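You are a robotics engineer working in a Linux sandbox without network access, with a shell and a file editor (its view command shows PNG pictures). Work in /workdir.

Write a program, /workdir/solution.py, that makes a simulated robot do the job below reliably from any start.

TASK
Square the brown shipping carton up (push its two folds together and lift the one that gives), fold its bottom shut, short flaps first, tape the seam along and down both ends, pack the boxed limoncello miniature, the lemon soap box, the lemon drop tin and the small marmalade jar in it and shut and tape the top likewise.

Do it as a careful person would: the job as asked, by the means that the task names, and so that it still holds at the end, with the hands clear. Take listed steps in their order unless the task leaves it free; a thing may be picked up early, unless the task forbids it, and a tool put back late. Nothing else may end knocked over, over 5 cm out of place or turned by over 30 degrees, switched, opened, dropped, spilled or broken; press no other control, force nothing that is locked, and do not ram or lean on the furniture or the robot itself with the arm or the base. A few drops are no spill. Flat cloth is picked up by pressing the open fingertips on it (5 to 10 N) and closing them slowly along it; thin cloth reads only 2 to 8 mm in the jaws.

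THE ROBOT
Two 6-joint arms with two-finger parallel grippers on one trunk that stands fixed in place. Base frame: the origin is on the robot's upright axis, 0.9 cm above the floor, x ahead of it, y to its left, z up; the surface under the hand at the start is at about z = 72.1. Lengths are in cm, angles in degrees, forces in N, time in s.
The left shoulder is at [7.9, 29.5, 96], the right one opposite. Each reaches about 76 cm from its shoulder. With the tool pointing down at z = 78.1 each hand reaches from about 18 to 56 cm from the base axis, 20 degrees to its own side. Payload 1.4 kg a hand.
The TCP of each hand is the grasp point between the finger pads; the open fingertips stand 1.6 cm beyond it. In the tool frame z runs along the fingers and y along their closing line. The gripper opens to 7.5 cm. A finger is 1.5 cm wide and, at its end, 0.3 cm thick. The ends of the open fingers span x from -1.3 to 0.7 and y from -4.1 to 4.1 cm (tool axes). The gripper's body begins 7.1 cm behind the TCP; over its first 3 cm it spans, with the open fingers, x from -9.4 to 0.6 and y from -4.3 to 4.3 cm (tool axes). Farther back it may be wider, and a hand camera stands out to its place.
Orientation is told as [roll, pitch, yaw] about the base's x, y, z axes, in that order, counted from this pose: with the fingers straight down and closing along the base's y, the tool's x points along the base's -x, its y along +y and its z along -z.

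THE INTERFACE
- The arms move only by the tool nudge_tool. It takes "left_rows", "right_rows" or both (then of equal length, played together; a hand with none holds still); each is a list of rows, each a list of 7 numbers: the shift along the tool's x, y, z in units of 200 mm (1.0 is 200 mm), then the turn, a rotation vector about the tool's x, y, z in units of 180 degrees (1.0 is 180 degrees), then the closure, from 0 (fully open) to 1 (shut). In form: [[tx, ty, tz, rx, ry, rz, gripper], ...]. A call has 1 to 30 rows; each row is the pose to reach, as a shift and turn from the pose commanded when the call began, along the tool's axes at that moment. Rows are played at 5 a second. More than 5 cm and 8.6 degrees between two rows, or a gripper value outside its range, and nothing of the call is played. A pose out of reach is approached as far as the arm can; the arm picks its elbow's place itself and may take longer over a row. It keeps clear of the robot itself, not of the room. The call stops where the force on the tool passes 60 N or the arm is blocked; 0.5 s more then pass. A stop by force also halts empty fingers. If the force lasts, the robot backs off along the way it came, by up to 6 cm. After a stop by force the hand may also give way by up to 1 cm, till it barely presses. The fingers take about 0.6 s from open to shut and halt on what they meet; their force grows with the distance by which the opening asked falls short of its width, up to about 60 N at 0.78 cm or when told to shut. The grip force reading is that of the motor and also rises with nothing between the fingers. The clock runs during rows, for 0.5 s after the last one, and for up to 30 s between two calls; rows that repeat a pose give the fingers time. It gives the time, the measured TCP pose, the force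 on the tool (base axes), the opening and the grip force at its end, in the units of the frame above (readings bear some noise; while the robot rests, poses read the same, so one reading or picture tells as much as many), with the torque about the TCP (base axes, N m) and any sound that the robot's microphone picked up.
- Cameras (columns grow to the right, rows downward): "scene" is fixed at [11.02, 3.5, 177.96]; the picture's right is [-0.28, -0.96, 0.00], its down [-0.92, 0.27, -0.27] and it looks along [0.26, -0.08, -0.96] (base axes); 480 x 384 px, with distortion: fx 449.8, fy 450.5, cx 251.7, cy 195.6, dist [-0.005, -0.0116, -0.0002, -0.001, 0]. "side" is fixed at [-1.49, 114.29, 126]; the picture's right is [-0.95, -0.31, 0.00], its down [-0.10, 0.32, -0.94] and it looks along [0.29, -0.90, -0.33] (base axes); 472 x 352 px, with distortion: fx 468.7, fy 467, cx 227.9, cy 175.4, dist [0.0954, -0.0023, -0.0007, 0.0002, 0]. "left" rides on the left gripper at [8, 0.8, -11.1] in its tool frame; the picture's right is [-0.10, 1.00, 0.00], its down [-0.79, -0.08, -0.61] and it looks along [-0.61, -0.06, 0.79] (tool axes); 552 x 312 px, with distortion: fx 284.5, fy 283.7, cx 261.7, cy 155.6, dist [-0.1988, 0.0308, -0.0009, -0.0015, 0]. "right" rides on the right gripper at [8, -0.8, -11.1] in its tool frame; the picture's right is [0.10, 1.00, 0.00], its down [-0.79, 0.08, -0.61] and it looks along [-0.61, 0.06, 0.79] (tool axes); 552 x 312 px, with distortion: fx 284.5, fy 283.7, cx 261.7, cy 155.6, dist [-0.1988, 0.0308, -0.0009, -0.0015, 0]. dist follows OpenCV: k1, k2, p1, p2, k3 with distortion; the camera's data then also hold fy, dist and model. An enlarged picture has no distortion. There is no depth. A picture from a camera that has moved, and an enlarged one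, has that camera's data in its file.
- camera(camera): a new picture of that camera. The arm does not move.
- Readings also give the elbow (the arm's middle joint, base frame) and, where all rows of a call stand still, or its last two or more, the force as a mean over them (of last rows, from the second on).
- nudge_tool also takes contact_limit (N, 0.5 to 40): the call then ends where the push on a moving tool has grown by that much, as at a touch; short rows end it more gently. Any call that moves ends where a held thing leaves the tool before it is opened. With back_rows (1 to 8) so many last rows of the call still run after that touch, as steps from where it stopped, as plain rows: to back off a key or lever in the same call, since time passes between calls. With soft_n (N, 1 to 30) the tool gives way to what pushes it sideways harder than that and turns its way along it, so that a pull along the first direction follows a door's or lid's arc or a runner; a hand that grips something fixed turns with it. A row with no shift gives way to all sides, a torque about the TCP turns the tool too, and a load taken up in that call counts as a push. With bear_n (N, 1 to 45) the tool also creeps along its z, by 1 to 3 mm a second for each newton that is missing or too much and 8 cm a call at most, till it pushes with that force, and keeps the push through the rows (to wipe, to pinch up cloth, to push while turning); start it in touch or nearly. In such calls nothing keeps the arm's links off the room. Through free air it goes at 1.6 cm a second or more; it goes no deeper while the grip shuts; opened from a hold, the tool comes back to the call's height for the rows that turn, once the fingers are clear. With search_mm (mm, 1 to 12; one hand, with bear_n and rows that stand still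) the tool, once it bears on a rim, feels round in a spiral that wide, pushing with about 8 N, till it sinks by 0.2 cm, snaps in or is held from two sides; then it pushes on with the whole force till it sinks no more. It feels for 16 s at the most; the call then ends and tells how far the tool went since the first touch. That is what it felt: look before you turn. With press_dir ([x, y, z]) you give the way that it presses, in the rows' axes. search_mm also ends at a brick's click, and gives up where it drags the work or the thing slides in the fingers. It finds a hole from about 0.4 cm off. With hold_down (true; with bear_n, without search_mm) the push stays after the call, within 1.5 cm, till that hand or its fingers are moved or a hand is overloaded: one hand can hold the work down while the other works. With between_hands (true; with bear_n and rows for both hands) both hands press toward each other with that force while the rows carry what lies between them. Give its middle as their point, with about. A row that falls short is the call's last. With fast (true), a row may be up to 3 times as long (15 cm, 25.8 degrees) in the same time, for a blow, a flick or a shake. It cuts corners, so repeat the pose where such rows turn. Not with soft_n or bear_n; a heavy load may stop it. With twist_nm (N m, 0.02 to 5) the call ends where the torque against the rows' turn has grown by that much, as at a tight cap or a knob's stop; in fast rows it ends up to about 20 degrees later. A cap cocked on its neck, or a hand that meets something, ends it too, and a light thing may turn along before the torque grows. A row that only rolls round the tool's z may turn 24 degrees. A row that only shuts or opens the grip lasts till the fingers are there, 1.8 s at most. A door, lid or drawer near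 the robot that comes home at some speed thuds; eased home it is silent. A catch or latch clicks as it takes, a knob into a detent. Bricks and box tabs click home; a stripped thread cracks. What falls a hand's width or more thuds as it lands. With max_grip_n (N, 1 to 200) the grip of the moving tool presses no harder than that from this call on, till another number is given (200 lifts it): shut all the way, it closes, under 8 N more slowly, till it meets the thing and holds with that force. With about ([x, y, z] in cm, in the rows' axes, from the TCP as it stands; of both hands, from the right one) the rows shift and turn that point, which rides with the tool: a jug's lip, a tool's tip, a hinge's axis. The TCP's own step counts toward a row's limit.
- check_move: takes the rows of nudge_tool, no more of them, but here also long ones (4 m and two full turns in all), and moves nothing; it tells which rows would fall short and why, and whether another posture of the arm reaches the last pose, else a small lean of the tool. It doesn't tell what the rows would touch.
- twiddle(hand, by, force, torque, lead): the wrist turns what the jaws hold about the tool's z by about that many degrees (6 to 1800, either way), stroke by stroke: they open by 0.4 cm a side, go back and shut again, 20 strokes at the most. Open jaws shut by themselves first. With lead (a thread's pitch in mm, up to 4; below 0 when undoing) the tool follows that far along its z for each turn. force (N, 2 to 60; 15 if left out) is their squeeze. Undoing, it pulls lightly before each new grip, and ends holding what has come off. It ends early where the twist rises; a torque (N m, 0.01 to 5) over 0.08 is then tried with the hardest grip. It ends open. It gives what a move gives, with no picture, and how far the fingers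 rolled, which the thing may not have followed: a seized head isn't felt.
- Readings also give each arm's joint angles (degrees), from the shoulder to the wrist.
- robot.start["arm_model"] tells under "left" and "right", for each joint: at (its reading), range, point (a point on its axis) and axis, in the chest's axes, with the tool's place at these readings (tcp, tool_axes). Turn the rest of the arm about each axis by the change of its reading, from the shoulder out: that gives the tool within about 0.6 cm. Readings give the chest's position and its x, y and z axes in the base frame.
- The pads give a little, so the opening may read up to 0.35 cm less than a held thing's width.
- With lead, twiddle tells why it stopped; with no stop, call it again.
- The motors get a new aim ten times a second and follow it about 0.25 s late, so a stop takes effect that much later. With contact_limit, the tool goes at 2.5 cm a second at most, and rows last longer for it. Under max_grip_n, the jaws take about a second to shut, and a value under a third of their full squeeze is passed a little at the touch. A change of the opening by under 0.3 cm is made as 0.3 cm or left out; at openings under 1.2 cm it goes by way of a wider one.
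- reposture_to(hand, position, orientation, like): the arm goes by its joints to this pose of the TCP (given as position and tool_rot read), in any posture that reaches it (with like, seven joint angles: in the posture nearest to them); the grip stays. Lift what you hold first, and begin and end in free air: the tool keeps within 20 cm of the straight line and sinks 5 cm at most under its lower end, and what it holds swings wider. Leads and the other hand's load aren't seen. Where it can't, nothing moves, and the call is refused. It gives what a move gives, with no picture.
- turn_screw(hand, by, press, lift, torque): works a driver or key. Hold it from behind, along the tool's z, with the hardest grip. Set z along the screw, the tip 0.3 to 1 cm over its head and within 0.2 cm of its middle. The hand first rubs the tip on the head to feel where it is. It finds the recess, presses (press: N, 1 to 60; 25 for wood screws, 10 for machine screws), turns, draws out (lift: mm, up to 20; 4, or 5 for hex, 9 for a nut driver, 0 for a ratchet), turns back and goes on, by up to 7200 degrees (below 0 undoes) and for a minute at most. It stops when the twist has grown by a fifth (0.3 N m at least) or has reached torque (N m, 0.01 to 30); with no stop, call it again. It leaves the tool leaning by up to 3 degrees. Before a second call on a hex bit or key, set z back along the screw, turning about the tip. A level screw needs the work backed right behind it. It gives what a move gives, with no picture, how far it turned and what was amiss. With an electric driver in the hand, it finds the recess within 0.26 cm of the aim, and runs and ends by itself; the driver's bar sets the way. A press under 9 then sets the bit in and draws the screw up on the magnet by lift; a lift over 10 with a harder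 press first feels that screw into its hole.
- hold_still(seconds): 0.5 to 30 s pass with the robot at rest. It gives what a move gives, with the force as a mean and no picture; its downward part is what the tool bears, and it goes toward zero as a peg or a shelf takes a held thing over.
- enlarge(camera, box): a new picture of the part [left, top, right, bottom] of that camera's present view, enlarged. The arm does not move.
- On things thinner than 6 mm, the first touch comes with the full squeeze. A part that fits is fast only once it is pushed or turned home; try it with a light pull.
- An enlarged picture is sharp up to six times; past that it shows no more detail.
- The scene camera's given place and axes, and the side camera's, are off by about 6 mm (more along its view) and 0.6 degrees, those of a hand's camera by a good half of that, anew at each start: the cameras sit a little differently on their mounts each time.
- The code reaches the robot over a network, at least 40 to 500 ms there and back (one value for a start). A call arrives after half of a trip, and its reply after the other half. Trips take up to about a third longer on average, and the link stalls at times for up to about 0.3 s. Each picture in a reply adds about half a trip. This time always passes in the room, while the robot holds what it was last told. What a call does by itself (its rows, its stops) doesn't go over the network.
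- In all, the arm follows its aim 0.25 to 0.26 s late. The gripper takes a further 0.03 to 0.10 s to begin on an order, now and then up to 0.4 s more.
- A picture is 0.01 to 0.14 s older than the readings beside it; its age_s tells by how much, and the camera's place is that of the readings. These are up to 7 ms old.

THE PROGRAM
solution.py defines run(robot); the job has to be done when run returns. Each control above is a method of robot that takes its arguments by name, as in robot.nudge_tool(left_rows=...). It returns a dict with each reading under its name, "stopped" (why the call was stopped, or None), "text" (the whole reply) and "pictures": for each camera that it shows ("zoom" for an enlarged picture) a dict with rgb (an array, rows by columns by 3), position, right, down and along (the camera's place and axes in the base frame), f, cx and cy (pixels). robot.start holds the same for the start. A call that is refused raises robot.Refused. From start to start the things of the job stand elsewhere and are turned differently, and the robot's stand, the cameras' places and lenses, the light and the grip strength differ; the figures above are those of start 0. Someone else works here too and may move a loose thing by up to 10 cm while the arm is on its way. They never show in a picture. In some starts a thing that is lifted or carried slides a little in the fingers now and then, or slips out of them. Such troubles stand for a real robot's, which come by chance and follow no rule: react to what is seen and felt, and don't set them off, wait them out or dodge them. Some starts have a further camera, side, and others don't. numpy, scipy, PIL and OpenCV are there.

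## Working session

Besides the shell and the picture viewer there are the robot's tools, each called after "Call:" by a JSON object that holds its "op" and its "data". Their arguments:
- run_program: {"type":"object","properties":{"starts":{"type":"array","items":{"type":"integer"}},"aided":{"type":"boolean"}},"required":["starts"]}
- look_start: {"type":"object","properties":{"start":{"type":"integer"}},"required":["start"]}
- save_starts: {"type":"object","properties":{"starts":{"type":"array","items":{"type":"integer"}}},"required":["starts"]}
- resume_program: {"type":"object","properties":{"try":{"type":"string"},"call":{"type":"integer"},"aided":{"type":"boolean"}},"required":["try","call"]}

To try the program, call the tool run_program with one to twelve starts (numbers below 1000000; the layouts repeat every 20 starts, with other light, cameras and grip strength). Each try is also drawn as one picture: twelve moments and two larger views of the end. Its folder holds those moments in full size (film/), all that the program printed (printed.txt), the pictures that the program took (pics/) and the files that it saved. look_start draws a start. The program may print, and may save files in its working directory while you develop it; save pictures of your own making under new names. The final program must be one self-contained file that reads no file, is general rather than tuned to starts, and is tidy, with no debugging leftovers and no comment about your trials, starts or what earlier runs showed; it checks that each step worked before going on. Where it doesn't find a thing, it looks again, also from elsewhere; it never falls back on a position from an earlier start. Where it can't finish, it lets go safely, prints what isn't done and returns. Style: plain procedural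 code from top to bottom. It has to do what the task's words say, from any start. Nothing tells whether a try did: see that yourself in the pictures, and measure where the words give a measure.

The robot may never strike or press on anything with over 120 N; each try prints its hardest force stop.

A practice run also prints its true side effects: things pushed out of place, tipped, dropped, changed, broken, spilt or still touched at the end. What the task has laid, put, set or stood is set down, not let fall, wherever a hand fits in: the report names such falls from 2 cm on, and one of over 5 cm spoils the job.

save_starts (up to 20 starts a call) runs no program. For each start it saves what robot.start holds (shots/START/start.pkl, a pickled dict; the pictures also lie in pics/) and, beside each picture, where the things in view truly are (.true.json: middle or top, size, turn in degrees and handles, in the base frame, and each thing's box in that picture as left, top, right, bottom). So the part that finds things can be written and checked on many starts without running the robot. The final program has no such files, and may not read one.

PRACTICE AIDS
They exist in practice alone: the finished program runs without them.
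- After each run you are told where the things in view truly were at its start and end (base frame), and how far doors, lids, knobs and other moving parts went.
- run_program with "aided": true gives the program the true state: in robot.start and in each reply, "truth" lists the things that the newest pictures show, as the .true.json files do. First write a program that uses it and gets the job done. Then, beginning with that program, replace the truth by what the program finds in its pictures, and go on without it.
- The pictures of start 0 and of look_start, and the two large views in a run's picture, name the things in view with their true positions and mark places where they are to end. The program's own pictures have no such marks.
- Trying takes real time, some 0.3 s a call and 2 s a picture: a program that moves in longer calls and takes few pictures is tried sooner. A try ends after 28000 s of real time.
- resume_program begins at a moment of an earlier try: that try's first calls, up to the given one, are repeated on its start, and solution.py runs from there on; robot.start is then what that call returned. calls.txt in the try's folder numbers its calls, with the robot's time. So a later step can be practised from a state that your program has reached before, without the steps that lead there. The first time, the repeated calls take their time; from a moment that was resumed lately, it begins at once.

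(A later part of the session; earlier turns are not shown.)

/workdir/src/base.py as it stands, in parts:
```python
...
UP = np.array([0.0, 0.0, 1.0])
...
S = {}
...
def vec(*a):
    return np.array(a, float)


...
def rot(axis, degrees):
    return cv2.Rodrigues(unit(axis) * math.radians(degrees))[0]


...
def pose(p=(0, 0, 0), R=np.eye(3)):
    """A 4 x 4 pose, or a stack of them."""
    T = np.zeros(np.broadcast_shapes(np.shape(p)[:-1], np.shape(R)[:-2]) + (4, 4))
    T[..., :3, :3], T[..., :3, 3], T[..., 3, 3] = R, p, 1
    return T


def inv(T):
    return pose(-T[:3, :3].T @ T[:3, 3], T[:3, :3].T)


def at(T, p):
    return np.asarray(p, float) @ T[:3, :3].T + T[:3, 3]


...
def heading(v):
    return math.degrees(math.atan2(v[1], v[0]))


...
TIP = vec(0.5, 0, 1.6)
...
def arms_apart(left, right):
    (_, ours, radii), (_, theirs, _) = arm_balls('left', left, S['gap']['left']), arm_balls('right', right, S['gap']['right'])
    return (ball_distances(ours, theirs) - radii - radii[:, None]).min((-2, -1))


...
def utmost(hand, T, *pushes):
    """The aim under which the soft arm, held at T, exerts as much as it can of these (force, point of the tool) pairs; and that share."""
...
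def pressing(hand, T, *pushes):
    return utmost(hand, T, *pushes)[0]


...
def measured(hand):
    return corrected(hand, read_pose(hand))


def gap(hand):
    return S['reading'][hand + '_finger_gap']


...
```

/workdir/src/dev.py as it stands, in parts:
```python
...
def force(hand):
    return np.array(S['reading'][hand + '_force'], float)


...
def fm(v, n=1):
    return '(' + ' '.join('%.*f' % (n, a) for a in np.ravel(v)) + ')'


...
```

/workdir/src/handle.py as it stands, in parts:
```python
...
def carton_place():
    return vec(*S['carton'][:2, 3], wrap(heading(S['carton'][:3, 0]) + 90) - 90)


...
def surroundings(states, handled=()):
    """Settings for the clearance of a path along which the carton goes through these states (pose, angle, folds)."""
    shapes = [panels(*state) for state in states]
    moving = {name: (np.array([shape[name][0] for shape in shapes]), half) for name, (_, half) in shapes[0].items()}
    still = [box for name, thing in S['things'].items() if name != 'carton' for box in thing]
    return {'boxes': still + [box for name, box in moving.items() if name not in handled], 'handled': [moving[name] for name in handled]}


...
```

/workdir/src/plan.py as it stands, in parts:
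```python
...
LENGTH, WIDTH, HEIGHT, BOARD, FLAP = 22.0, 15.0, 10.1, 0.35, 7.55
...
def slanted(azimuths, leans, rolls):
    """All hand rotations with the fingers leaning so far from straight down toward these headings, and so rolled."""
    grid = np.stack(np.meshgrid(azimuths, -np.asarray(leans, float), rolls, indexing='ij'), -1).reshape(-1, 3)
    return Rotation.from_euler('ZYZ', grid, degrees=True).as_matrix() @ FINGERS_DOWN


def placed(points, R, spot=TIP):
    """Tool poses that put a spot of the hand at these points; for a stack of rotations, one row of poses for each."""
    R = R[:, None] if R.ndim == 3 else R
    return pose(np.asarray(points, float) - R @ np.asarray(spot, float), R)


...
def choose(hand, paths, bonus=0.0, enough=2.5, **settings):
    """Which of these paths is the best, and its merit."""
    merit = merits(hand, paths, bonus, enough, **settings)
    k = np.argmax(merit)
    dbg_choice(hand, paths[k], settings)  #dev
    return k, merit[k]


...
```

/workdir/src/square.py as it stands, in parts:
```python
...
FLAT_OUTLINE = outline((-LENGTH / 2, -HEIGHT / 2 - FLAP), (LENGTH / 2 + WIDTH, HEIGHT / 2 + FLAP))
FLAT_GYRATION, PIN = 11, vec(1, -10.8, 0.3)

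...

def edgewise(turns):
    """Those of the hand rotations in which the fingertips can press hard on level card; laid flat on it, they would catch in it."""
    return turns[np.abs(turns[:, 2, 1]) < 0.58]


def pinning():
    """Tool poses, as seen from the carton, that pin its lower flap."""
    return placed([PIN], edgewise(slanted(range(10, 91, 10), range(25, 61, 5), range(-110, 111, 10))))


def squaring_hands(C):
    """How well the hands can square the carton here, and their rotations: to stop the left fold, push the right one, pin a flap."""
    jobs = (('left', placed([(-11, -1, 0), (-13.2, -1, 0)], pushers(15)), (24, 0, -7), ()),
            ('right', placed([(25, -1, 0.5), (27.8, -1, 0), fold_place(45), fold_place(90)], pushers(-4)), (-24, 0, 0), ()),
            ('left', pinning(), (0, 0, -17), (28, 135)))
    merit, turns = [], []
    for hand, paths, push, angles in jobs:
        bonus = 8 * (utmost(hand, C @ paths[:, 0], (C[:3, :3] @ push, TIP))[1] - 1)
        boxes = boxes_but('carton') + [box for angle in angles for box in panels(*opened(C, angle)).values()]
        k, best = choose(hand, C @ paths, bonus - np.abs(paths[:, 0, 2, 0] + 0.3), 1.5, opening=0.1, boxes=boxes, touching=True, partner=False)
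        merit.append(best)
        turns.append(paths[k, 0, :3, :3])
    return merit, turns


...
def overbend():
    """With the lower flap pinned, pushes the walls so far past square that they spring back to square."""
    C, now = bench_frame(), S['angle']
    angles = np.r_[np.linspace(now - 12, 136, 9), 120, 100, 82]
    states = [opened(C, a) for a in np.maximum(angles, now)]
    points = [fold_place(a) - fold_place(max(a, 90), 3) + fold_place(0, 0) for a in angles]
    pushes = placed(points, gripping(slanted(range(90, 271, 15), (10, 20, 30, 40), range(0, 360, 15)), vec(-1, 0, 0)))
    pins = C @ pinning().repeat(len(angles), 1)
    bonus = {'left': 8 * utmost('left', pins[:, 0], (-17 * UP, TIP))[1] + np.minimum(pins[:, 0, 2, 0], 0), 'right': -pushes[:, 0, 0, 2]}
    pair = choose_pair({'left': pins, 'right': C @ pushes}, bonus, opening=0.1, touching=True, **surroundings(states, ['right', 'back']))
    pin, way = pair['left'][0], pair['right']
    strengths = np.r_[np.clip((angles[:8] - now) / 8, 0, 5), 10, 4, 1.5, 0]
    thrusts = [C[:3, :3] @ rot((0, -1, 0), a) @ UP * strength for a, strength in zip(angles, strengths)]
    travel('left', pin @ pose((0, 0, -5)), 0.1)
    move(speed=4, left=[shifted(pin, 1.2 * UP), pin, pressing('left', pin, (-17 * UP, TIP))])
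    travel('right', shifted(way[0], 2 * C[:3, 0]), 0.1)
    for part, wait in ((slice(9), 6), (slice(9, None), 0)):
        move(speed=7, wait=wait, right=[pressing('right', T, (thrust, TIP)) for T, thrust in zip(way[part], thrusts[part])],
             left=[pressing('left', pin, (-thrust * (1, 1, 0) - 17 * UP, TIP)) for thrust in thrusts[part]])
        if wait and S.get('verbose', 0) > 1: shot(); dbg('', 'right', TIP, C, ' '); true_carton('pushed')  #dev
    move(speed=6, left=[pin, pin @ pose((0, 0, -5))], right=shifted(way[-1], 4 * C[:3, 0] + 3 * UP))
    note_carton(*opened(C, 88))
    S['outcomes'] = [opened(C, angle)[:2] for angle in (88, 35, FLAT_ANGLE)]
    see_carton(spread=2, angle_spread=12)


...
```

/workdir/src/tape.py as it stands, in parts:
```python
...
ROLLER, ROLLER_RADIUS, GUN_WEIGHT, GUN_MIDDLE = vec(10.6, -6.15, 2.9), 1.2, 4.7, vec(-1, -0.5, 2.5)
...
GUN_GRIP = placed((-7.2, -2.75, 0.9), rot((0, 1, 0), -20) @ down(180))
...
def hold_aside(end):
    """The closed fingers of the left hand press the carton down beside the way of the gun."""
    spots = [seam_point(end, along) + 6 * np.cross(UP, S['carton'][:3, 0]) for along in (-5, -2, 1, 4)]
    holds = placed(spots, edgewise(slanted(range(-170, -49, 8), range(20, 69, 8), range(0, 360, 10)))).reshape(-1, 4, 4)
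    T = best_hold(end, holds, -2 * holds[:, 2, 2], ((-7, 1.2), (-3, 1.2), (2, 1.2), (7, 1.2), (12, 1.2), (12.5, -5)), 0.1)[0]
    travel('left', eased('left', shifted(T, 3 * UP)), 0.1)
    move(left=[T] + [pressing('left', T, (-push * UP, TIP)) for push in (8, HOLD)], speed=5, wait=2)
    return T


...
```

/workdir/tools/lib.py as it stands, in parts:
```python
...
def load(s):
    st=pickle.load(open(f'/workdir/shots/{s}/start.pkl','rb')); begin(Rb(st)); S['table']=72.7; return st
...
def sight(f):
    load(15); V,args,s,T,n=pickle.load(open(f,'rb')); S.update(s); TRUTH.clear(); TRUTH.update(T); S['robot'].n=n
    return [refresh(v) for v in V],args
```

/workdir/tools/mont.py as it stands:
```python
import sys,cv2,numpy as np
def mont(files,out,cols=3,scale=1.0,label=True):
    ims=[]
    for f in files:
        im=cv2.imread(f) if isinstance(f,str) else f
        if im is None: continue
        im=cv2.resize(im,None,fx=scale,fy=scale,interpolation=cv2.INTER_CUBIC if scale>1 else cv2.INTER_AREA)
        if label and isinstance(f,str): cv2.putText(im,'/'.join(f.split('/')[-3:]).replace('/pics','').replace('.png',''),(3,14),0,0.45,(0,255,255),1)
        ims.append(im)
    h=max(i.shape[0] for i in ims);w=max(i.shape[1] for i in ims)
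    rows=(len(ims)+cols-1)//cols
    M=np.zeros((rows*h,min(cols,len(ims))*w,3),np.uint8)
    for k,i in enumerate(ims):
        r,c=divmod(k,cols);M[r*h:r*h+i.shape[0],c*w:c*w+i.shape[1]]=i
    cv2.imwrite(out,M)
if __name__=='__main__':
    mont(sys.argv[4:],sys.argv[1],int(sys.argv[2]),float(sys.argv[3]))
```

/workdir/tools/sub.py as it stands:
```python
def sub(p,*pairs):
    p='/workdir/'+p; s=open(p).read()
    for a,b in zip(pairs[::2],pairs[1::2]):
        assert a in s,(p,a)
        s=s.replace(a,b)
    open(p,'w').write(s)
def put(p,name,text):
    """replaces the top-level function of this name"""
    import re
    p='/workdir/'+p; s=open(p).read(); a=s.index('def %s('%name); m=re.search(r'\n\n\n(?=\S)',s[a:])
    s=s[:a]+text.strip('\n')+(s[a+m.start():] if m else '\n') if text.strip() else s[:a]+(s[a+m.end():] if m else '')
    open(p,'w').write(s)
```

```bash
cd /workdir && cat > /tmp/e.py <<'E'
exec(open('tools/sub.py').read())
sub('src/square.py',
"FLAT_GYRATION, PIN = 11, vec(1, -10.8, 0.3)","FLAT_GYRATION, PIN_FORCE = 11, 12",
'''def edgewise(turns):
    """Those of the hand rotations in which the fingertips can press hard on level card; laid flat on it, they would catch in it."""
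    return turns[np.abs(turns[:, 2, 1]) < 0.58]
''','''def edgewise(turns, flattest):
    """Those of the hand rotations in which the fingertips can press on level card; laid flat on it, they would catch in it."""
    return turns[np.abs(turns[:, 2, 1]) < flattest]
''',
'''    return placed([PIN], edgewise(slanted(range(10, 91, 10), range(25, 61, 5), range(-110, 111, 10))))
''','''    turns = edgewise(slanted(range(0, 91, 10), range(30, 61, 5), range(-110, 111, 10)), 0.72)
    return placed([(1, -11, 0.3), (-2, -11, 0.3)], turns).reshape(-1, 1, 4, 4)
''',
"('left', pinning(), (0, 0, -17), (28, 135)))","('left', pinning(), (0, 0, -PIN_FORCE), (28, 50, 135)))",
"        bonus = 8 * (utmost(hand, C @ paths[:, 0], (C[:3, :3] @ push, TIP))[1] - 1)\n","        bonus = np.linalg.norm(push) / 3 * (utmost(hand, C @ paths[:, 0], (C[:3, :3] @ push, TIP))[1] - 1)\n",
"        k, best = choose(hand, C @ paths, bonus - np.abs(paths[:, 0, 2, 0] + 0.3), 1.5,","        bonus -= np.abs(paths[:, 0, 2, 0] + 0.3) * (not angles)\n        k, best = choose(hand, C @ paths, bonus, 1.5,",
"{'left': 8 * utmost('left', pins[:, 0], (-17 * UP, TIP))[1] + np.minimum(pins[:, 0, 2, 0], 0), 'right'","{'left': 3 * utmost('left', pins[:, 0], (-PIN_FORCE * UP, TIP))[1], 'right'",
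"bonus, opening=0.1, touching=True, **surroundings(states, ['right', 'back']))","bonus, 2, opening=0.1, touching=True, **surroundings(states, ['right', 'back']))",
"pressing('left', pin, (-17 * UP, TIP))","pressing('left', pin, (-PIN_FORCE * UP, TIP))",
"- 17 * UP, TIP)) for thrust","- PIN_FORCE * UP, TIP)) for thrust")
sub('src/tape.py',"range(0, 360, 10)))).reshape(-1, 4, 4)","range(0, 360, 10)), 0.58)).reshape(-1, 4, 4)")
E
python3 /tmp/e.py; cat src/tape.py
```

```text
# ---------------------------------------------------------------- the tape gun

ROLLER, ROLLER_RADIUS, GUN_WEIGHT, GUN_MIDDLE = vec(10.6, -6.15, 2.9), 1.2, 4.7, vec(-1, -0.5, 2.5)
GUN_BALLS = np.array([(*(2.8 * toward(a))[:2], 2.9, 3.1) for a in range(0, 360, 45)] + [(x, -2.75, 2.9, 1.8) for x in (-11, -14, -17.3)]
                     + [(6.5, -3.5, 2.9, 2.2)])
GUN_NOSE = np.array([(10.3, y, z, 2) for y in (-3, -6) for z in (1.5, 4.3)])
GUN_HANDLE, HOLD, END_WALL, LEGS = 2.2, 28, (LENGTH + BOARD) / 2 + ROLLER_RADIUS, {'bottom': 5.8, 'top': 4.7}
GUN_GRIP = placed((-7.2, -2.75, 0.9), rot((0, 1, 0), -20) @ down(180))


def gun_at(point, way, pitch):
    """The gun's pose with its roller at a point, heading this way, its handle tilted forward from upright."""
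    R = axes(np.cross(UP, way), -UP * math.cos(math.radians(pitch)) - way * math.sin(math.radians(pitch)))
    return placed(point, R, ROLLER)


def swing_gun(goal, wary):
    """Takes the gun by its handle from behind and slides it over the bench."""
    G = S['poses']['gun']
    grips = [placed((x, -2.75, 1.2 + abs(tilt) / 30), rot((0, 1, 0), -lean) @ rot((1, 0, 0), tilt) @ down()) for x in (-9, -12) for lean in range(0, 51, 10)
             for tilt in range(-28, 29, 7)]
    way = [shifted(G, 7 * UP)] + [between(G, goal, t) for t in np.linspace(0, 1, 5)] + [shifted(goal, 7 * UP)]
    paths = np.array(way) @ np.array(grips)[:, None]
    paths[:, (0, -1)] = eased('right', paths[:, (0, -1)])
    path = list(paths[choose('right', paths, -4 * np.abs(paths[:, 1, 2, 1]), 2, opening=6, boxes=boxes_but('gun'), touching=True)[0]])
    travel('right', path[0], 6)
    if wary and not see_close('right', 'gun'):
        return
    move(right=path[1], speed=6, wait=1)
    grip(right=0, wait=7, options={'max_grip_n': 14})
    rise = (measured('right')[2, 3] - path[1][2, 3]) * UP
    if -0.6 < gap('right') - GUN_HANDLE < 1.3 and rise[2] < 2:
        follow(right=[shifted(T, rise + UP) for T in path[1:-1] + path[-2:-1]] + [shifted(path[-2], rise)])
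        note_thing('gun', goal)
    release('right', 6, [eased('right', shifted(measured('right'), 6 * UP))])


def bearing(G, push=(0, 0, 0)):
    """The right hand's aim that holds the gun in this pose and pushes so with its roller."""
    return pressing('right', G @ GUN_GRIP, (GUN_WEIGHT * UP, at(inv(GUN_GRIP), GUN_MIDDLE)), (push, at(inv(GUN_GRIP), ROLLER)))


def gun_move():
    """The least shift and turn of the gun after which the right hand can take its handle with the camera to the front."""
    G = S['poses']['gun']
    moves = grid_of(range(-24, 5, 2), range(-12, 13, 2), range(-70, 81, 10))
    places = bench_pose((*G[:2, 3], heading(G[:3, 0])) + moves)
    room = room_for(places, GUN_BALLS[:, :3], 1 - np.minimum(GUN_BALLS[:, 0], 0), 'gun')
    bonus = np.minimum(room - 5, 0) - np.linalg.norm(moves * (1, 1, 0.08), axis=1) / 20 - 0.4 * moves.any(1)
    paths = np.stack([places @ pose(rise * UP) @ GUN_GRIP for rise in (0, 8)], 1)
    k = choose('right', paths, bonus, 2.2, opening=7, boxes=boxes_but('gun'), touching=True, partner=False)[0]
    if S.get('verbose') and moves[k].any(): print('   gun move', moves[k], 'room %.1f' % room[k])  #dev
    return moves[k].any(), places[k]


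def note_gun_held(balls):
    S['held']['right'] = np.column_stack([at(inv(GUN_GRIP), balls[:, :3]), balls[:, 3]])


def carry_gun(G):
    """Takes the gun through free air to a pose; here its nose, too, has to keep clear of all things."""
    note_gun_held(np.vstack([GUN_BALLS, GUN_NOSE]))
    way = route('right', measured('right'), G @ GUN_GRIP, 5)
    note_gun_held(GUN_BALLS)
    move(speed=22, right=[bearing(T @ inv(GUN_GRIP)) for T in way])


def take_gun():
    for attempt in range(6):
        see_thing('gun')
        needed, G = gun_move()
        if needed:
            swing_gun(G, attempt < 2)
            continue
        travel('right', shifted(G, 7 * UP) @ GUN_GRIP, 7)
        if attempt > 2 or see_close('right', 'gun'):
            move(right=G @ GUN_GRIP, speed=6, wait=2)
            grip(right=0, wait=5)
            print('   gun grip', gap('right'))  #dev
            if abs(gap('right') - GUN_HANDLE) < 0.6:
                del S['things']['gun']
                note_gun_held(GUN_BALLS)
                return move(right=[bearing(shifted(G, z * UP)) for z in (1, 7)], speed=8, wait=2)
            release('right', 7, [shifted(G, 7 * UP) @ GUN_GRIP])
    raise Failed('the tape gun cannot be taken')


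def put_gun_back():
    for attempt in range(4):
        see_thing('gun')
        distance, angle = apart(S['poses']['gun'], S['gun home'])
        if distance < 2.5 + attempt / 2 and angle < 15 + 3 * attempt:
            return
        swing_gun(S['gun home'], attempt < 1)
    raise Failed('the tape gun is not back in its place')


def lay_gun():
    """Lays the gun back where it was taken."""
    G = S['poses']['gun']
    carry_gun(shifted(G, 7 * UP))
    move(right=[bearing(shifted(G, 0.5 * UP)), G @ GUN_GRIP], speed=3, wait=2)
    release('right', 7, [shifted(G, 7 * UP) @ GUN_GRIP])
    note_thing('gun', G)


def gun_over(end, ahead, rise):
    """The gun's pose with its roller so far along the seam from the middle, and so far above it."""
    return gun_at(seam_point(end, -ahead, rise), -S['carton'][:3, 0], np.interp(ahead, (-12, -7, 10.5, 12), (13, 18, 44, 54)))


def roller_now():
    return at(measured('right') @ inv(GUN_GRIP), ROLLER)


def rips_heard():
    """The tape rips every two centimetres or so as it comes off the roll, and snaps when it is cut."""
    return S['heard'].split('snap')[0].count('rip')


def roll(end, first, last, normal, push):
    """Presses the roller on a face of the carton and rolls it to a place or over the face's edge; counts the rips of the tape."""
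    before, miss, depths = rips_heard(), np.zeros(3), []
    for place in np.linspace(first, last, 2 + int(math.dist(first, last) / 1.4)):
        G, near_edge = gun_over(end, *place), place[0] == -END_WALL and place[1] > -1.5
        if near_edge and 'rip' not in S['heard']:
            break
        move(right=bearing(shifted(G, miss), -(5 if near_edge else push) * normal), speed=4, wait=1)
        short = at(G, ROLLER) - roller_now()
        depths.append(short @ normal)
        miss = np.clip(miss + 0.6 * (short - normal * depths[-1]), -2.5, 2.5)
        if near_edge and depths[-1] > np.median(depths) + 1:
            break
        if depths[-1] > 3:
            S['slippery'] = True
            move(right=bearing(shifted(G, 3 * normal)), speed=4)
            raise Failed('the carton gives way to the tape gun')
    return rips_heard() - before


def best_hold(end, holds, bonus, stations, opening):
    """Of these poses, the one in which the left hand presses best while the gun passes these stations."""
    mates = np.array([gun_over(end, *station) @ GUN_GRIP for station in stations])
    shut = (S['carton'], S['angle'], {**S['folds'], **{(wall, end): 90 for wall in WALLS}})
    merit = merits('left', holds[:, None].repeat(len(mates), 1), bonus, opening=opening, touching=True, partner=mates, **surroundings([shut]))
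    best = np.argsort(-merit)[:400]
    aims, share = utmost('left', holds[best], (-HOLD * UP, TIP))
    k = np.argmax(merit[best] + 7 * share + 3 * np.minimum(arms_apart(aims[:, None], mates).min(1) - 6.5, 0))
    if S.get('verbose'): print('   hold %.1f share %.2f aim %.1f real %.1f' % (merit[best[k]] - bonus[best[k]], share[k], arms_apart(aims[k], mates).min(), 3 + clearance('left', holds[[best[k]] * len(mates)], opening, [], partner=mates)[1].min()), fm(solve_arm('left', holds[best[k]])[0], 0))  #dev
    return holds[best[k]], shut


def hold_shut(end):
    """The open fingers of the left hand, one on either side of the seam, press both long flaps down."""
    K = S['carton']
    turns = np.array([rot(UP, spin) @ rot(K[:3, 2], lean) @ axes(-UP, side * K[:3, 0]) for side in (1, -1) for lean in range(-50, 51, 5)
                      for spin in (0, -12, 12)])
    holds = placed([seam_point(end, along, 0.2) for along in (-3, -4.5)], turns).reshape(-1, 4, 4)
    bonus = -2 * holds[:, 2, 2] - np.abs(holds[:, :3, 1] @ K[:3, 0]) + np.tile((0.3, 0), len(turns))
    T, shut = best_hold(end, holds, bonus, [(-END_WALL, 1.2), (-7, 1.2)], FULL_GAP)
    travel('left', eased('left', shifted(T, 9 * UP)), FULL_GAP)
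    move(speed=4, left=eased('left', shifted(T, 4 * UP)))
    for push in (7, 14, 21, HOLD):
        height = np.clip(at(measured('left'), TIP)[2] - at(T, TIP)[2] - 2, 0, 2)
        move(speed=5, wait=1, left=pressing('left', shifted(T, height * UP), (-push * UP, TIP)))
    note_carton(*shut)
    return T


def hold_aside(end):
    """The closed fingers of the left hand press the carton down beside the way of the gun."""
    spots = [seam_point(end, along) + 6 * np.cross(UP, S['carton'][:3, 0]) for along in (-5, -2, 1, 4)]
    holds = placed(spots, edgewise(slanted(range(-170, -49, 8), range(20, 69, 8), range(0, 360, 10)), 0.58)).reshape(-1, 4, 4)
    T = best_hold(end, holds, -2 * holds[:, 2, 2], ((-7, 1.2), (-3, 1.2), (2, 1.2), (7, 1.2), (12, 1.2), (12.5, -5)), 0.1)[0]
    travel('left', eased('left', shifted(T, 3 * UP)), 0.1)
    move(left=[T] + [pressing('left', T, (-push * UP, TIP)) for push in (8, HOLD)], speed=5, wait=2)
    return T


def cutting(end, tilt):
    """The gun's pose at the end of its run, tilted on to its blade."""
    G = gun_over(end, END_WALL, -LEGS[end])
    return turned(G, at(G, ROLLER), np.cross(UP, S['carton'][:3, 0]), tilt)


def tape_seam(end):
    """Runs the gun up one end wall, along the seam and down the other wall, and cuts the tape; tells whether all of it took."""
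    hold, way, top, leg = hold_shut(end), -S['carton'][:3, 0], ROLLER_RADIUS, -LEGS[end]
    carry_gun(gun_over(end, -END_WALL - 3, -4))
    S['heard'] = ''
    for push in (4.8, 7) if S['slippery'] else (6.3, 9.5):
        move(right=bearing(gun_over(end, -END_WALL, leg)), speed=4)
        roll(end, (-END_WALL, leg), (-END_WALL, top), -way, push)
        if 'rip' in S['heard']:
            break
        move(right=bearing(gun_over(end, -END_WALL - 2, -3)), speed=4)
    else:
        raise Failed('the end of the tape does not stick')
    S['heard'] = S['heard'].split('snap')[-1]
    first_leg = rips_heard()
    roll(end, (np.clip((roller_now() - S['carton'][:3, 3]) @ way + 0.8, -9.2, -7.2), top), (-7, top), UP, max(push, 8))
    move(left=[hold, shifted(hold, 4 * way + 6 * UP)], speed=8)
    hold = hold_aside(end)
    seam = roll(end, (-6, top), (10.4, top), UP, max(push, 8))
    below_edge = min(roller_now()[2] - seam_point(end, 0, top)[2], 0) - 2
    corner = (10.6, top), (END_WALL, top), (END_WALL + 0.7, 0), (END_WALL + 0.4, below_edge)
    move(right=[bearing(gun_over(end, *place)) for place in corner], speed=4)
    last_leg = roll(end, (END_WALL, below_edge), (END_WALL, leg), way, push)
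    if last_leg == 1:
        last_leg += roll(end, (END_WALL, leg - 0.4), (END_WALL, leg - 0.7), way, push)
    for tilt in (26, 32, 38):
        move(right=[bearing(cutting(end, a), -4 * way) for a in (0, tilt)], speed=4, turn_speed=15, wait=2)
        if 'snap' in S['heard']:
            break
    move(right=[bearing(shifted(cutting(end, tilt), back * way)) for back in (0, 4)], speed=4)
    move(left=[hold, eased('left', shifted(hold, 5 * UP))], speed=8)
    print('   tape', first_leg, seam, last_leg, 'snap' in S['heard'], tilt, push)  #dev
    return min(first_leg, last_leg) >= 2 and seam >= 6 and 'snap' in S['heard']


def tape_shows(end):
    """Whether the seam is of a warmer colour than the flaps beside it or else gleams, nearly all along."""
    view = look('scene', S['carton'][:3, 3])
    spots = at(S['carton'], grid_of(np.linspace(-9, 9, 9), ENDS[end] * HEIGHT / 2, (-6, -5, 5, 6, -0.5, 0, 0.5)))
    cues = np.array([sample(view[cue], project(view, spots)[0]) for cue in ('warmth', 'light')]).reshape(2, 9, -1)
    contrast = (np.median(cues[..., 4:], 2) - np.median(cues[..., :4], 2)).max(0)
    print('   seam', fm(contrast, 1))  #dev
    return (contrast > 0.08).sum() >= 8
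```

```bash
cd /workdir && cat src/close.py; cut -c1-220 runs/107_start108/log.txt | sed -n '1,200p' | grep -v "^   \(seen\|sight\)" | tail -60
```

```text
# ---------------------------------------------------------------- shutting an end

def taping_place(end):
    """A place for the carton where the gun has a clear run over it, passing just in front of the left arm that holds it."""
    places = grid_of(range(32, 56), range(-36, -3), (4, 7))
    away = places[:, :2] - FEET['left'][:2]
    places[:, 2] += np.degrees(np.arctan2(away[:, 1], away[:, 0]))
    gun = [(25, 0, 17), (-34, 0, 12) if end == 'bottom' else (19, 0, 8)]
    merit = roominess(places, np.vstack([STANDING_OUTLINE, gun]), [0] * len(STANDING_OUTLINE) + [50, 50])
    merit -= np.maximum(np.linalg.norm(away, axis=1) - 60, 0) / 3 + np.linalg.norm((places - (45, -15, -46)) / (12, 12, 20), axis=1)
    stations = [gun_over(end, *place) for place in ((-3 - END_WALL, -4), (-END_WALL, 1), (END_WALL, 1), (END_WALL, -LEGS[end]))] + [cutting(end, 26)]
    paths = standing(end, places)[:, None] @ inv(S['carton']) @ stations @ GUN_GRIP
    return places[choose('right', paths, merit, 4, opening=GUN_HANDLE, boxes=boxes_but('carton', 'gun'), partner=False)[0]]


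def free_place(liked, leeway):
    """The place for the carton that is nearest to the liked one and leaves it room."""
    places = liked + grid_of(range(-12, 13), range(-20, 21), range(-12, 13, 4))
    return places[np.argmax(roominess(places) - np.linalg.norm((places - liked) / leeway, axis=1))]


def least_fold(flaps):
    return min(S['folds'].get(flap, 0) for flap in flaps)


def fold_short_flaps(end, angle):
    """Bends the two flaps a little, each by itself, and then pushes both in so far; if they jam, one after the other."""
    flaps, jammed = [(wall, end) for wall in SHORT], False
    enough = dict.fromkeys(flaps, resting_angle(angle) - 13)
    for _ in range(8):
        flap, (propped, _) = sorted(flaps, key=lambda f: least_fold([f]) - enough[f])
        if least_fold([flap]) > enough[flap]:
            return
        if least_fold([flap]) < 13:
            bend(flap)
        elif push_flaps(SHORT, end, angle, propped if jammed else None):
            enough.update(dict.fromkeys([flap] if jammed else flaps, 42))
        else:
            jammed = True
        see_carton(flaps=[f for f in flaps if not 35 < least_fold([f]) < 50])
    raise Failed('the short %s flaps do not stay folded' % end)


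def fold_long_flaps(end):
    for _ in range(6):
        wall, propped = sorted(LONG, key=lambda w: least_fold([(w, end)]))
        if least_fold([(wall, end)]) > 38:
            return
        push_flaps(LONG, end, 88, propped)
        see_carton(flaps=[(wall, end), (propped, end)])
    raise Failed('the long %s flaps do not stay folded' % end)


def shut_bottom():
    stand_carton('bottom')
    if least_fold([(wall, 'bottom') for wall in LONG]) < 13:
        shift_carton('bottom', taping_place('bottom'))
        fold_short_flaps('bottom', 118)
        for wall in SHORT:
            crease((wall, 'bottom'), 158)
            see_carton()
        shift_carton('bottom', taping_place('bottom'))
    fold_long_flaps('bottom')


def shut_top():
    """The goods leave room to crease only one short flap; the other is held down while the first long flap goes over it."""
    for _ in range(3):
        if least_fold([('front', 'top')]) < 13:
            shift_carton('top', free_place(vec(42, -18, -83), (4, 6, 8)))
            fold_short_flaps('top', 108)
            crease(('right', 'top'), 158)
            see_carton()
            bend_over(('front', 'top'), 52, ('left', 'top'))
            see_carton(flaps=[('front', 'top')])
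    if least_fold([('back', 'top')]) < 13:
        shift_carton('top', taping_place('top'))
    fold_long_flaps('top')


def tape_end(end):
    """Tapes the seam, unless a whole run of the gun has been heard already, and looks whether the tape holds."""
    if S['taped'] != end:
        if least_fold([(wall, end) for wall in LONG]) == 90 and not tape_shows(end):
            see_carton(flaps=[(wall, end) for wall in LONG])
        shift_carton(end, taping_place(end), 2.5)
        fold_long_flaps(end)
        take_gun()
        S['taped'] = end if tape_seam(end) else None
        park('left')
        lay_gun()
        see_carton()
    if not (S['taped'] and tape_shows(end)):
        S['taped'] = None
        raise Failed('the tape does not hold the %s shut' % end)
    look_at_legs(end)  #dev
[354] right (0 0 10 3) 16/16: (45 -12 -33) a90 (68) sh0.57 WIDE5 | a90 lb=68 rb=33
[379] left (4 0 4 0) 16/16: (45 -13 -30) a90 (69 64) sh0.59 | a90 lb=68 rb=62
[389] crease r 2.1/2.1: (45 -13 -30) a89  sh0.54 WIDE6 | a89 lb=83
[396] crease r 2.1/2.1: (45 -13 -26) a89  sh0.61 | a89 lb=82 rb=83
[415] carry r 1.8 0-9 to (45 -15 -45): (45 -15 -45) a88  sh0.56 | a87 lb=82 rb=83
[455] back (1 0 14 5) 16/16: (39 -14 -78) a89 (33 0) sh0.77 WIDE2 | a89 bb=-1 fb=32 lb=86 rb=84
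[497] front (5 0 12 3) 16/16: (39 -14 -77) a89 (49 31) sh0.60 | a90 bb=48 fb=30 lb=86
[520] back (7 0 7 0) 13/13: (39 -14 -78) a90 (50 48) sh0.61 WIDE4 | a90 bb=48 fb=46 rb=87
CHECKPOINT 3 call 521 clock 997.9
[532] slide_carton: (45 -15 -46) a90  sh0.54 WIDE6 | a90 fb=46 lb=87 rb=87
   gun move [ 0.  0. 50.] room 18.8
   close gun 0.63 (-0.5 -0.3) 2
   close gun 0.64 (-0.3 -0.5) 0
   gun grip 2.17
   hold 2.9 share 0.84 aim 11.9 real 5.5 (47 36 77 28 83 -9)
   hold 2.2 share 0.99 aim 6.6 real 4.8 (28 49 64 37 35 -24)
Trouble: the carton gives way to the tape gun
   FAILED [592] roll:1932 < tape_seam:1999 < tape_end:2113
   [600] heard: snap
[608] take_stock: (50 -13 -27) a89  sh0.60 | a90 
   seam (0.7 0.6 0.6 0.6 0.6 0.5 0.5 0.5 0.5)
[620] slide_carton: (52 -14 -54) a89  sh0.54 WIDE6 | a90 
[631] slide_carton: (46 -14 -51) a88  sh0.51 WIDE8 | a90 
   close gun 0.64 (-0.2 -0.7) 1
   gun grip 2.19
   hold 2.9 share 0.85 aim 12.1 real 5.5 (45 38 74 30 79 -14)
   hold -2.1 share 0.87 aim 6.6 real 3.4 (22 72 33 64 31 63)
Trouble: the carton gives way to the tape gun
   FAILED [673] roll:1932 < tape_seam:1999 < tape_end:2113
   [681] heard: snap
[691] take_stock: (49 -14 -39) a89  sh0.53 WIDE7 | a90 
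   seam (0.7 0.6 0.7 0.6 0.6 0.6 0.5 0.5 0.5)
   close gun 0.64 (-0.3 -0.3) 0
   gun grip 2.17
   hold 2.8 share 0.82 aim 12.0 real 5.3 (46 40 70 30 87 -4)
   hold 2.6 share 1.00 aim 9.7 real 5.4 (26 55 53 44 35 -27)
Trouble: the carton gives way to the tape gun
   FAILED [734] roll:1932 < tape_seam:1999 < tape_end:2113
   [742] heard: snap
[752] take_stock: (49 -14 -37) a89  sh0.54 WIDE6 | a90 
   seam (0.7 0.6 0.6 0.6 0.6 0.6 0.5 0.5 0.5)
[763] slide_carton: (47 -16 -48) a89  sh0.47 WIDE12 | a90 
   close gun 0.65 (-0.2 -0.5) 0
   gun grip 2.17
   hold 2.9 share 0.83 aim 12.2 real 5.5 (46 43 66 32 81 -10)
   hold 1.8 share 0.96 aim 6.7 real 4.6 (27 60 46 49 24 -52)
Trouble: the carton gives way to the tape gun
   FAILED [805] roll:1932 < tape_seam:1999 < tape_end:2113
   [813] heard: snap
[823] take_stock: (47 -16 -48) a89  sh0.49 WIDE10 | a90 
   seam (0.7 0.6 0.6 0.6 0.6 0.6 0.5 0.5 0.5)
   close gun 0.64 (-0.3 -0.5) 0
   gun grip 2.17
   hold 2.9 share 0.83 aim 12.3 real 5.5 (46 43 65 32 81 -10)
   hold 1.8 share 0.96 aim 6.6 real 4.6 (27 60 45 49 24 -53)
Trouble: the carton gives way to the tape gun
   FAILED [866] roll:1932 < tape_seam:1999 < tape_end:2113
   [874] heard: snap
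[884] take_stock: (47 -16 -48) a89  sh0.51 WIDE9 | a90 
Not done: tape the bottom, pack the goods, fold the top shut, tape the top, put the tape gun back
```

```bash
cd /workdir && cat tools/lg3.py; ls runs/107_start108/ | head -50; cat tools/edge1.py
```

```text
"""lg3.py RUN SIGHT FROM TO: tips, forces and model clearance (real pose) in the frame of the carton as known at that sight"""
exec(open('/workdir/tools/lib.py').read())
d='/workdir/runs/'+sys.argv[1]; a0,b0=int(sys.argv[3]),int(sys.argv[4])
sight(min(glob.glob(d+'/sight_*'),key=lambda f:abs(int(f[-8:-4])-int(sys.argv[2]))))
K=S['carton']; C=pose(on_bench(K[:3,3]),rot(UP,heading(K[:3,0]))); print('carton',fm(carton_place()),'y',fm(K[:3,1]@C[:3,:3]),'a%.0f'%S['angle'])
for n,r,a in pickle.load(open(d+'/log.pkl','rb')):
    if a0<=n<=b0:
        S['reading']=r
        print(n,' | '.join(h[0]+fm(at(inv(C)@measured(h),TIP))+fm(force(h)@C[:3,:3],0)+'z'+fm(measured(h)[:3,2]@C[:3,:3])+' %.2f '%gap(h)+limit(h,measured(h),gap(h),panels(K,S['angle'],S['folds'])) for h in HANDS if measured(h)[2,3]<S['table']+38),r.get('heard') or '')
calls.txt
ck_1.pkl
ck_2.pkl
ck_3.pkl
close_0535.pkl
close_0552.pkl
close_0634.pkl
close_0695.pkl
close_0766.pkl
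close_0827.pkl
film
film.png
log.pkl
log.txt
pics
printed.txt
sight_0215.pkl
sight_0227.pkl
sight_0240.pkl
sight_0258.pkl
sight_0277.pkl
sight_0287.pkl
sight_0297.pkl
sight_0325.pkl
sight_0352.pkl
sight_0379.pkl
sight_0387.pkl
sight_0396.pkl
sight_0415.pkl
sight_0453.pkl
sight_0497.pkl
sight_0518.pkl
sight_0530.pkl
sight_0608.pkl
sight_0618.pkl
sight_0629.pkl
sight_0689.pkl
sight_0750.pkl
sight_0761.pkl
sight_0821.pkl
sight_0882.pkl
solution.py
exec(open('/workdir/tools/lib.py').read())
for d in sorted(sum((glob.glob('/workdir/runs/'+a+'*') for a in sys.argv[1:]),[])):
    try: log=pickle.load(open(d+'/log.pkl','rb'))
    except Exception: continue
    last=-99; cnt=0
    for i,(n,r,a) in enumerate(log):
        if 'rip' in str(r.get('heard')):
            if n>last+40 and cnt<2:
                cnt+=1
                fs=[f for f in glob.glob(d+'/sight_*') if int(f[-8:-4])>n]
                if fs:
                    sight(min(fs)); K=S['carton']; C=pose(on_bench(K[:3,3]),rot(UP,heading(K[:3,0]))); top=K[2,3]+HEIGHT/2+BOARD/2-S['table']; o=[]
                    for m,r2,a2 in log[i-1:i+9]:
                        S['reading']=r2; p=at(inv(C),roller_now())-top*UP; o.append('%.1f,%.1f'%(p[0],p[2]))
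                        if p[0]<8: break
                    print(d[-8:],n,'B' if K[2,1]<0 else 'T','  '.join(o))
            last=n
```

```bash
cd /workdir && cat > tools/lg6.py <<'E'
"""lg6.py RUN SIGHT FROM TO: taping - roller and left tip in the frame of the carton as known just before that sight"""
exec(open('/workdir/tools/lib.py').read())
d='/workdir/runs/'+sys.argv[1]; a0,b0=int(sys.argv[3]),int(sys.argv[4])
sight(min(glob.glob(d+'/sight_*'),key=lambda f:abs(int(f[-8:-4])-int(sys.argv[2]))))
K=S['carton']; C=pose(K[:3,3]+(HEIGHT/2+BOARD/2)*UP,rot(UP,heading(K[:3,0]))); print('carton',fm(carton_place()))
for n,r,a in pickle.load(open(d+'/log.pkl','rb')):
    if a0<=n<=b0:
        S['reading']=r; G=inv(C)@measured('right')@inv(GUN_GRIP)
        print(n,'l',fm(at(inv(C)@measured('left'),TIP)),fm(force('left')@C[:3,:3],0),'| roller',fm(at(G,ROLLER)),fm(force('right')@C[:3,:3],0),'pitch %.0f'%math.degrees(math.atan2(G[0,0],-G[2,0])),'side',fm(G[:3,2],2),'%.2f'%gap('right'),'ap %.1f'%arms_apart(measured('left'),measured('right')),r.get('heard') or '')
E
python3 tools/lg6.py 107_start108 608 558 600; python3 tools/lg6.py 107_start108 882 850 870
```

```text
carton (45.4 -14.6 -46.4)
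558 l (-5.1 -0.1 1.6) (-3 -0 6) | roller (29.7 -19.0 -8.2) (-1 -1 -5) pitch 92 side (0.01 -0.01 1.00) 2.17 ap 32.4 
559 l (-5.3 -0.2 -0.4) (0 0 13) | roller (29.7 -19.0 -8.2) (1 0 -4) pitch 92 side (0.01 -0.01 1.00) 2.17 ap 32.4 
560 l (-5.6 -0.1 -0.9) (-0 -1 19) | roller (29.7 -19.0 -8.2) (-1 1 -5) pitch 92 side (0.01 -0.01 1.00) 2.17 ap 32.3 
561 l (-5.7 -0.1 -1.0) (-1 -1 22) | roller (29.7 -19.0 -8.2) (1 0 -6) pitch 92 side (0.01 -0.01 1.00) 2.17 ap 32.3 
562 l (-5.7 -0.1 -1.1) (-1 -2 22) | roller (20.1 -4.7 -0.7) (4 3 -2) pitch -4 side (-0.44 -0.90 -0.05) 2.17 ap 23.4 
563 l (-5.7 -0.1 -1.0) (1 -1 21) | roller (15.7 0.3 -3.7) (4 4 -2) pitch 14 side (-0.00 -1.00 -0.02) 2.17 ap 11.7 
564 l (-5.7 -0.1 -1.0) (-1 -1 23) | roller (13.0 0.3 -5.4) (4 2 -2) pitch 14 side (0.00 -1.00 -0.01) 2.17 ap 8.6 
565 l (-5.7 -0.1 -1.1) (-1 -1 22) | roller (12.4 0.4 -5.4) (6 0 -4) pitch 13 side (0.01 -1.00 -0.01) 2.17 ap 8.4 rip
566 l (-5.7 -0.1 -1.1) (-1 -1 23) | roller (12.4 0.2 -5.1) (6 1 -6) pitch 13 side (0.00 -1.00 -0.01) 2.17 ap 8.5 
567 l (-5.7 -0.1 -1.1) (-0 -2 23) | roller (12.4 0.1 -3.5) (6 1 -5) pitch 13 side (0.00 -1.00 -0.01) 2.17 ap 8.8 rip
568 l (-5.7 -0.1 -1.1) (0 -0 22) | roller (12.5 -0.1 -2.6) (6 1 -6) pitch 13 side (0.00 -1.00 -0.00) 2.17 ap 9.2 rip
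569 l (-5.7 -0.1 -1.1) (-1 -0 21) | roller (12.5 -0.2 -1.1) (5 0 -5) pitch 13 side (0.00 -1.00 -0.00) 2.17 ap 9.7 
570 l (-5.7 -0.1 -1.1) (-1 -1 23) | roller (7.7 0.8 0.4) (3 1 -1) pitch 6 side (0.07 -1.00 -0.02) 2.17 ap 8.3 rip
571 l (-5.7 -0.1 -1.1) (-1 0 21) | roller (5.9 -0.6 0.3) (1 1 4) pitch 16 side (0.01 -1.00 0.02) 2.17 ap 3.1 rip
572 l (-5.7 -0.1 -1.1) (-1 0 22) | roller (6.2 -0.5 0.2) (-1 -2 1) pitch 16 side (0.00 -1.00 0.02) 2.17 ap 3.3 rip
574 l (-8.3 0.1 6.1) (4 1 1) | roller (6.3 -0.4 0.2) (0 -1 1) pitch 16 side (0.00 -1.00 0.02) 2.17 ap 5.0 
576 l (-4.9 6.2 3.3) (-7 -5 -1) | roller (6.3 -0.4 0.2) (-1 -0 1) pitch 16 side (0.00 -1.00 0.02) 2.17 ap 8.8 
577 l (-5.6 6.4 -1.6) (-3 -1 25) | roller (6.3 -0.4 0.2) (-1 -1 1) pitch 16 side (0.00 -1.00 0.02) 2.17 ap 10.9 
578 l (-5.6 6.4 -1.6) (-0 -2 24) | roller (5.6 -0.7 0.3) (1 1 3) pitch 18 side (-0.01 -1.00 0.02) 2.17 ap 10.2 rip
579 l (-5.6 6.4 -1.6) (-1 -2 25) | roller (5.0 -0.5 0.2) (1 1 3) pitch 21 side (-0.02 -1.00 0.03) 2.17 ap 9.2 
580 l (-5.6 6.4 -1.6) (-2 -3 26) | roller (3.5 -0.1 0.3) (1 3 3) pitch 23 side (-0.01 -1.00 0.03) 2.17 ap 8.0 rip
581 l (-5.6 6.4 -1.6) (-2 -2 25) | roller (2.0 -0.1 0.3) (1 1 -0) pitch 25 side (-0.02 -1.00 0.03) 2.17 ap 7.6 rip
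582 l (-5.6 6.4 -1.6) (-2 -1 26) | roller (0.6 -0.1 0.4) (1 0 3) pitch 27 side (-0.02 -1.00 0.03) 2.17 ap 7.6 
583 l (-5.6 6.4 -1.6) (-2 -2 26) | roller (-0.9 0.1 0.3) (2 3 2) pitch 29 side (-0.01 -1.00 0.03) 2.17 ap 7.9 rip
584 l (-5.6 6.4 -1.6) (-2 -1 26) | roller (-2.1 0.1 0.4) (1 1 2) pitch 32 side (-0.01 -1.00 0.03) 2.17 ap 8.7 rip
585 l (-5.6 6.4 -1.6) (-2 -1 26) | roller (-3.6 -0.0 0.4) (2 1 2) pitch 34 side (-0.01 -1.00 0.03) 2.17 ap 9.5 rip
586 l (-5.6 6.4 -1.6) (-1 -1 25) | roller (-5.0 -0.1 0.4) (1 0 3) pitch 35 side (-0.01 -1.00 0.03) 2.17 ap 9.9 rip
587 l (-5.6 6.4 -1.6) (-1 -2 25) | roller (-6.3 -0.1 0.5) (1 -1 2) pitch 38 side (-0.01 -1.00 0.03) 2.17 ap 10.1 
588 l (-5.6 6.4 -1.6) (-1 -1 25) | roller (-7.7 -0.0 0.5) (1 0 2) pitch 40 side (-0.01 -1.00 0.03) 2.17 ap 9.7 rip
589 l (-5.6 6.4 -1.6) (-1 -1 25) | roller (-8.9 0.1 0.5) (1 -1 2) pitch 42 side (-0.02 -1.00 0.02) 2.17 ap 8.5 rip
591 l (-5.6 6.4 -1.6) (-2 -2 26) | roller (-12.0 -0.9 -2.4) (-0 1 -2) pitch 41 side (0.01 -1.00 0.09) 2.17 ap 7.6 
592 l (-5.6 6.4 -1.6) (-2 -3 26) | roller (-10.4 0.1 4.1) (0 0 -6) pitch 44 side (0.00 -1.00 0.00) 2.17 ap 7.7 
594 l (-5.2 6.4 -0.3) (1 -0 6) | roller (-10.4 0.1 4.1) (1 1 -5) pitch 44 side (0.00 -1.00 0.00) 2.17 ap 7.9 
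595 l (-5.7 5.8 0.2) (0 1 8) | roller (-10.4 0.1 4.1) (0 0 -6) pitch 44 side (0.00 -1.00 0.00) 2.17 ap 7.9 
596 l (-8.4 9.8 3.0) (-1 -0 -1) | roller (-10.4 0.1 4.1) (0 0 -6) pitch 44 side (0.00 -1.00 0.00) 2.17 ap 9.7 
597 l (-8.4 9.8 3.0) (-0 -0 -0) | roller (-10.7 -1.4 1.8) (-0 0 -5) pitch 44 side (0.01 -1.00 0.07) 2.17 ap 9.9 
598 l (-7.6 10.9 4.9) (6 4 1) | roller (-10.7 -1.4 1.7) (1 1 -4) pitch 44 side (0.01 -1.00 0.07) 2.17 ap 10.3 
599 l (-51.3 26.8 27.0) (0 1 -1) | roller (-10.7 -1.4 1.7) (-0 1 -4) pitch 44 side (0.01 -1.00 0.07) 2.17 ap 24.5 
600 l (-51.3 26.8 27.0) (0 0 1) | roller (28.9 -3.9 3.6) (-2 -1 -4) pitch -32 side (-0.84 0.01 0.54) 2.17 ap 53.4 snap
carton (47.4 -16.2 -47.8)
851 l (-5.0 6.1 3.1) (-4 -3 0) | roller (6.2 -0.3 0.1) (-3 -2 1) pitch 15 side (0.01 -1.00 0.03) 2.17 ap 10.3 
852 l (-5.6 6.1 -1.3) (-1 -1 25) | roller (6.2 -0.3 0.1) (-2 -2 2) pitch 15 side (0.01 -1.00 0.03) 2.17 ap 12.0 
853 l (-5.6 6.1 -1.3) (-1 -1 26) | roller (5.5 -0.5 0.1) (1 2 3) pitch 18 side (-0.01 -1.00 0.02) 2.17 ap 11.1 
854 l (-5.6 6.1 -1.3) (-2 -2 25) | roller (4.8 -0.6 0.2) (1 1 1) pitch 21 side (-0.02 -1.00 0.03) 2.17 ap 10.0 
855 l (-5.6 6.1 -1.3) (-2 -1 26) | roller (3.6 -0.3 0.2) (2 1 2) pitch 23 side (-0.02 -1.00 0.03) 2.17 ap 8.8 rip
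856 l (-5.6 6.1 -1.3) (-2 -1 26) | roller (2.0 -0.1 0.2) (3 2 4) pitch 25 side (-0.02 -1.00 0.03) 2.17 ap 7.9 rip
857 l (-5.6 6.1 -1.3) (-1 -1 25) | roller (0.6 0.1 0.2) (0 -1 0) pitch 27 side (-0.02 -1.00 0.03) 2.17 ap 7.3 
858 l (-5.6 6.1 -1.3) (-1 -2 26) | roller (-0.9 -0.1 0.3) (1 0 4) pitch 29 side (-0.01 -1.00 0.03) 2.17 ap 7.1 rip
859 l (-5.6 6.1 -1.3) (-1 -1 26) | roller (-2.2 0.0 0.3) (1 1 3) pitch 31 side (-0.01 -1.00 0.03) 2.17 ap 7.1 rip
860 l (-5.6 6.1 -1.3) (-2 -1 26) | roller (-3.5 0.1 0.3) (1 2 3) pitch 34 side (-0.01 -1.00 0.03) 2.17 ap 7.7 rip
861 l (-5.6 6.1 -1.3) (-1 -1 26) | roller (-5.1 -0.0 0.4) (1 1 2) pitch 35 side (-0.01 -1.00 0.03) 2.17 ap 8.8 rip
862 l (-5.6 6.1 -1.3) (-2 -2 26) | roller (-6.3 -0.0 0.4) (1 0 1) pitch 37 side (-0.01 -1.00 0.03) 2.17 ap 9.3 
863 l (-5.6 6.1 -1.3) (-1 -1 25) | roller (-7.5 -0.0 0.4) (0 -0 3) pitch 40 side (-0.02 -1.00 0.03) 2.17 ap 9.2 rip
864 l (-5.6 6.1 -1.3) (-2 -1 26) | roller (-8.9 0.2 0.5) (0 -1 2) pitch 42 side (-0.01 -1.00 0.03) 2.17 ap 8.3 rip
865 l (-5.6 6.1 -1.3) (-2 -1 26) | roller (-12.0 -1.4 -2.8) (-0 1 -2) pitch 41 side (0.01 -0.99 0.10) 2.17 ap 7.1 
866 l (-5.6 6.1 -1.3) (-1 -1 26) | roller (-10.5 0.2 4.2) (1 -0 -7) pitch 44 side (0.00 -1.00 -0.00) 2.17 ap 8.2 
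868 l (-6.0 5.9 -0.3) (-5 -4 6) | roller (-10.5 0.2 4.2) (0 -0 -5) pitch 44 side (0.00 -1.00 -0.00) 2.17 ap 8.2 
869 l (-5.7 6.0 -0.2) (-3 -2 5) | roller (-10.5 0.2 4.2) (1 0 -5) pitch 44 side (0.00 -1.00 -0.00) 2.17 ap 8.2 
870 l (-8.1 10.1 3.3) (-4 -4 -1) | roller (-10.5 0.2 4.2) (-1 -0 -4) pitch 44 side (0.00 -1.00 -0.00) 2.17 ap 10.6 
```

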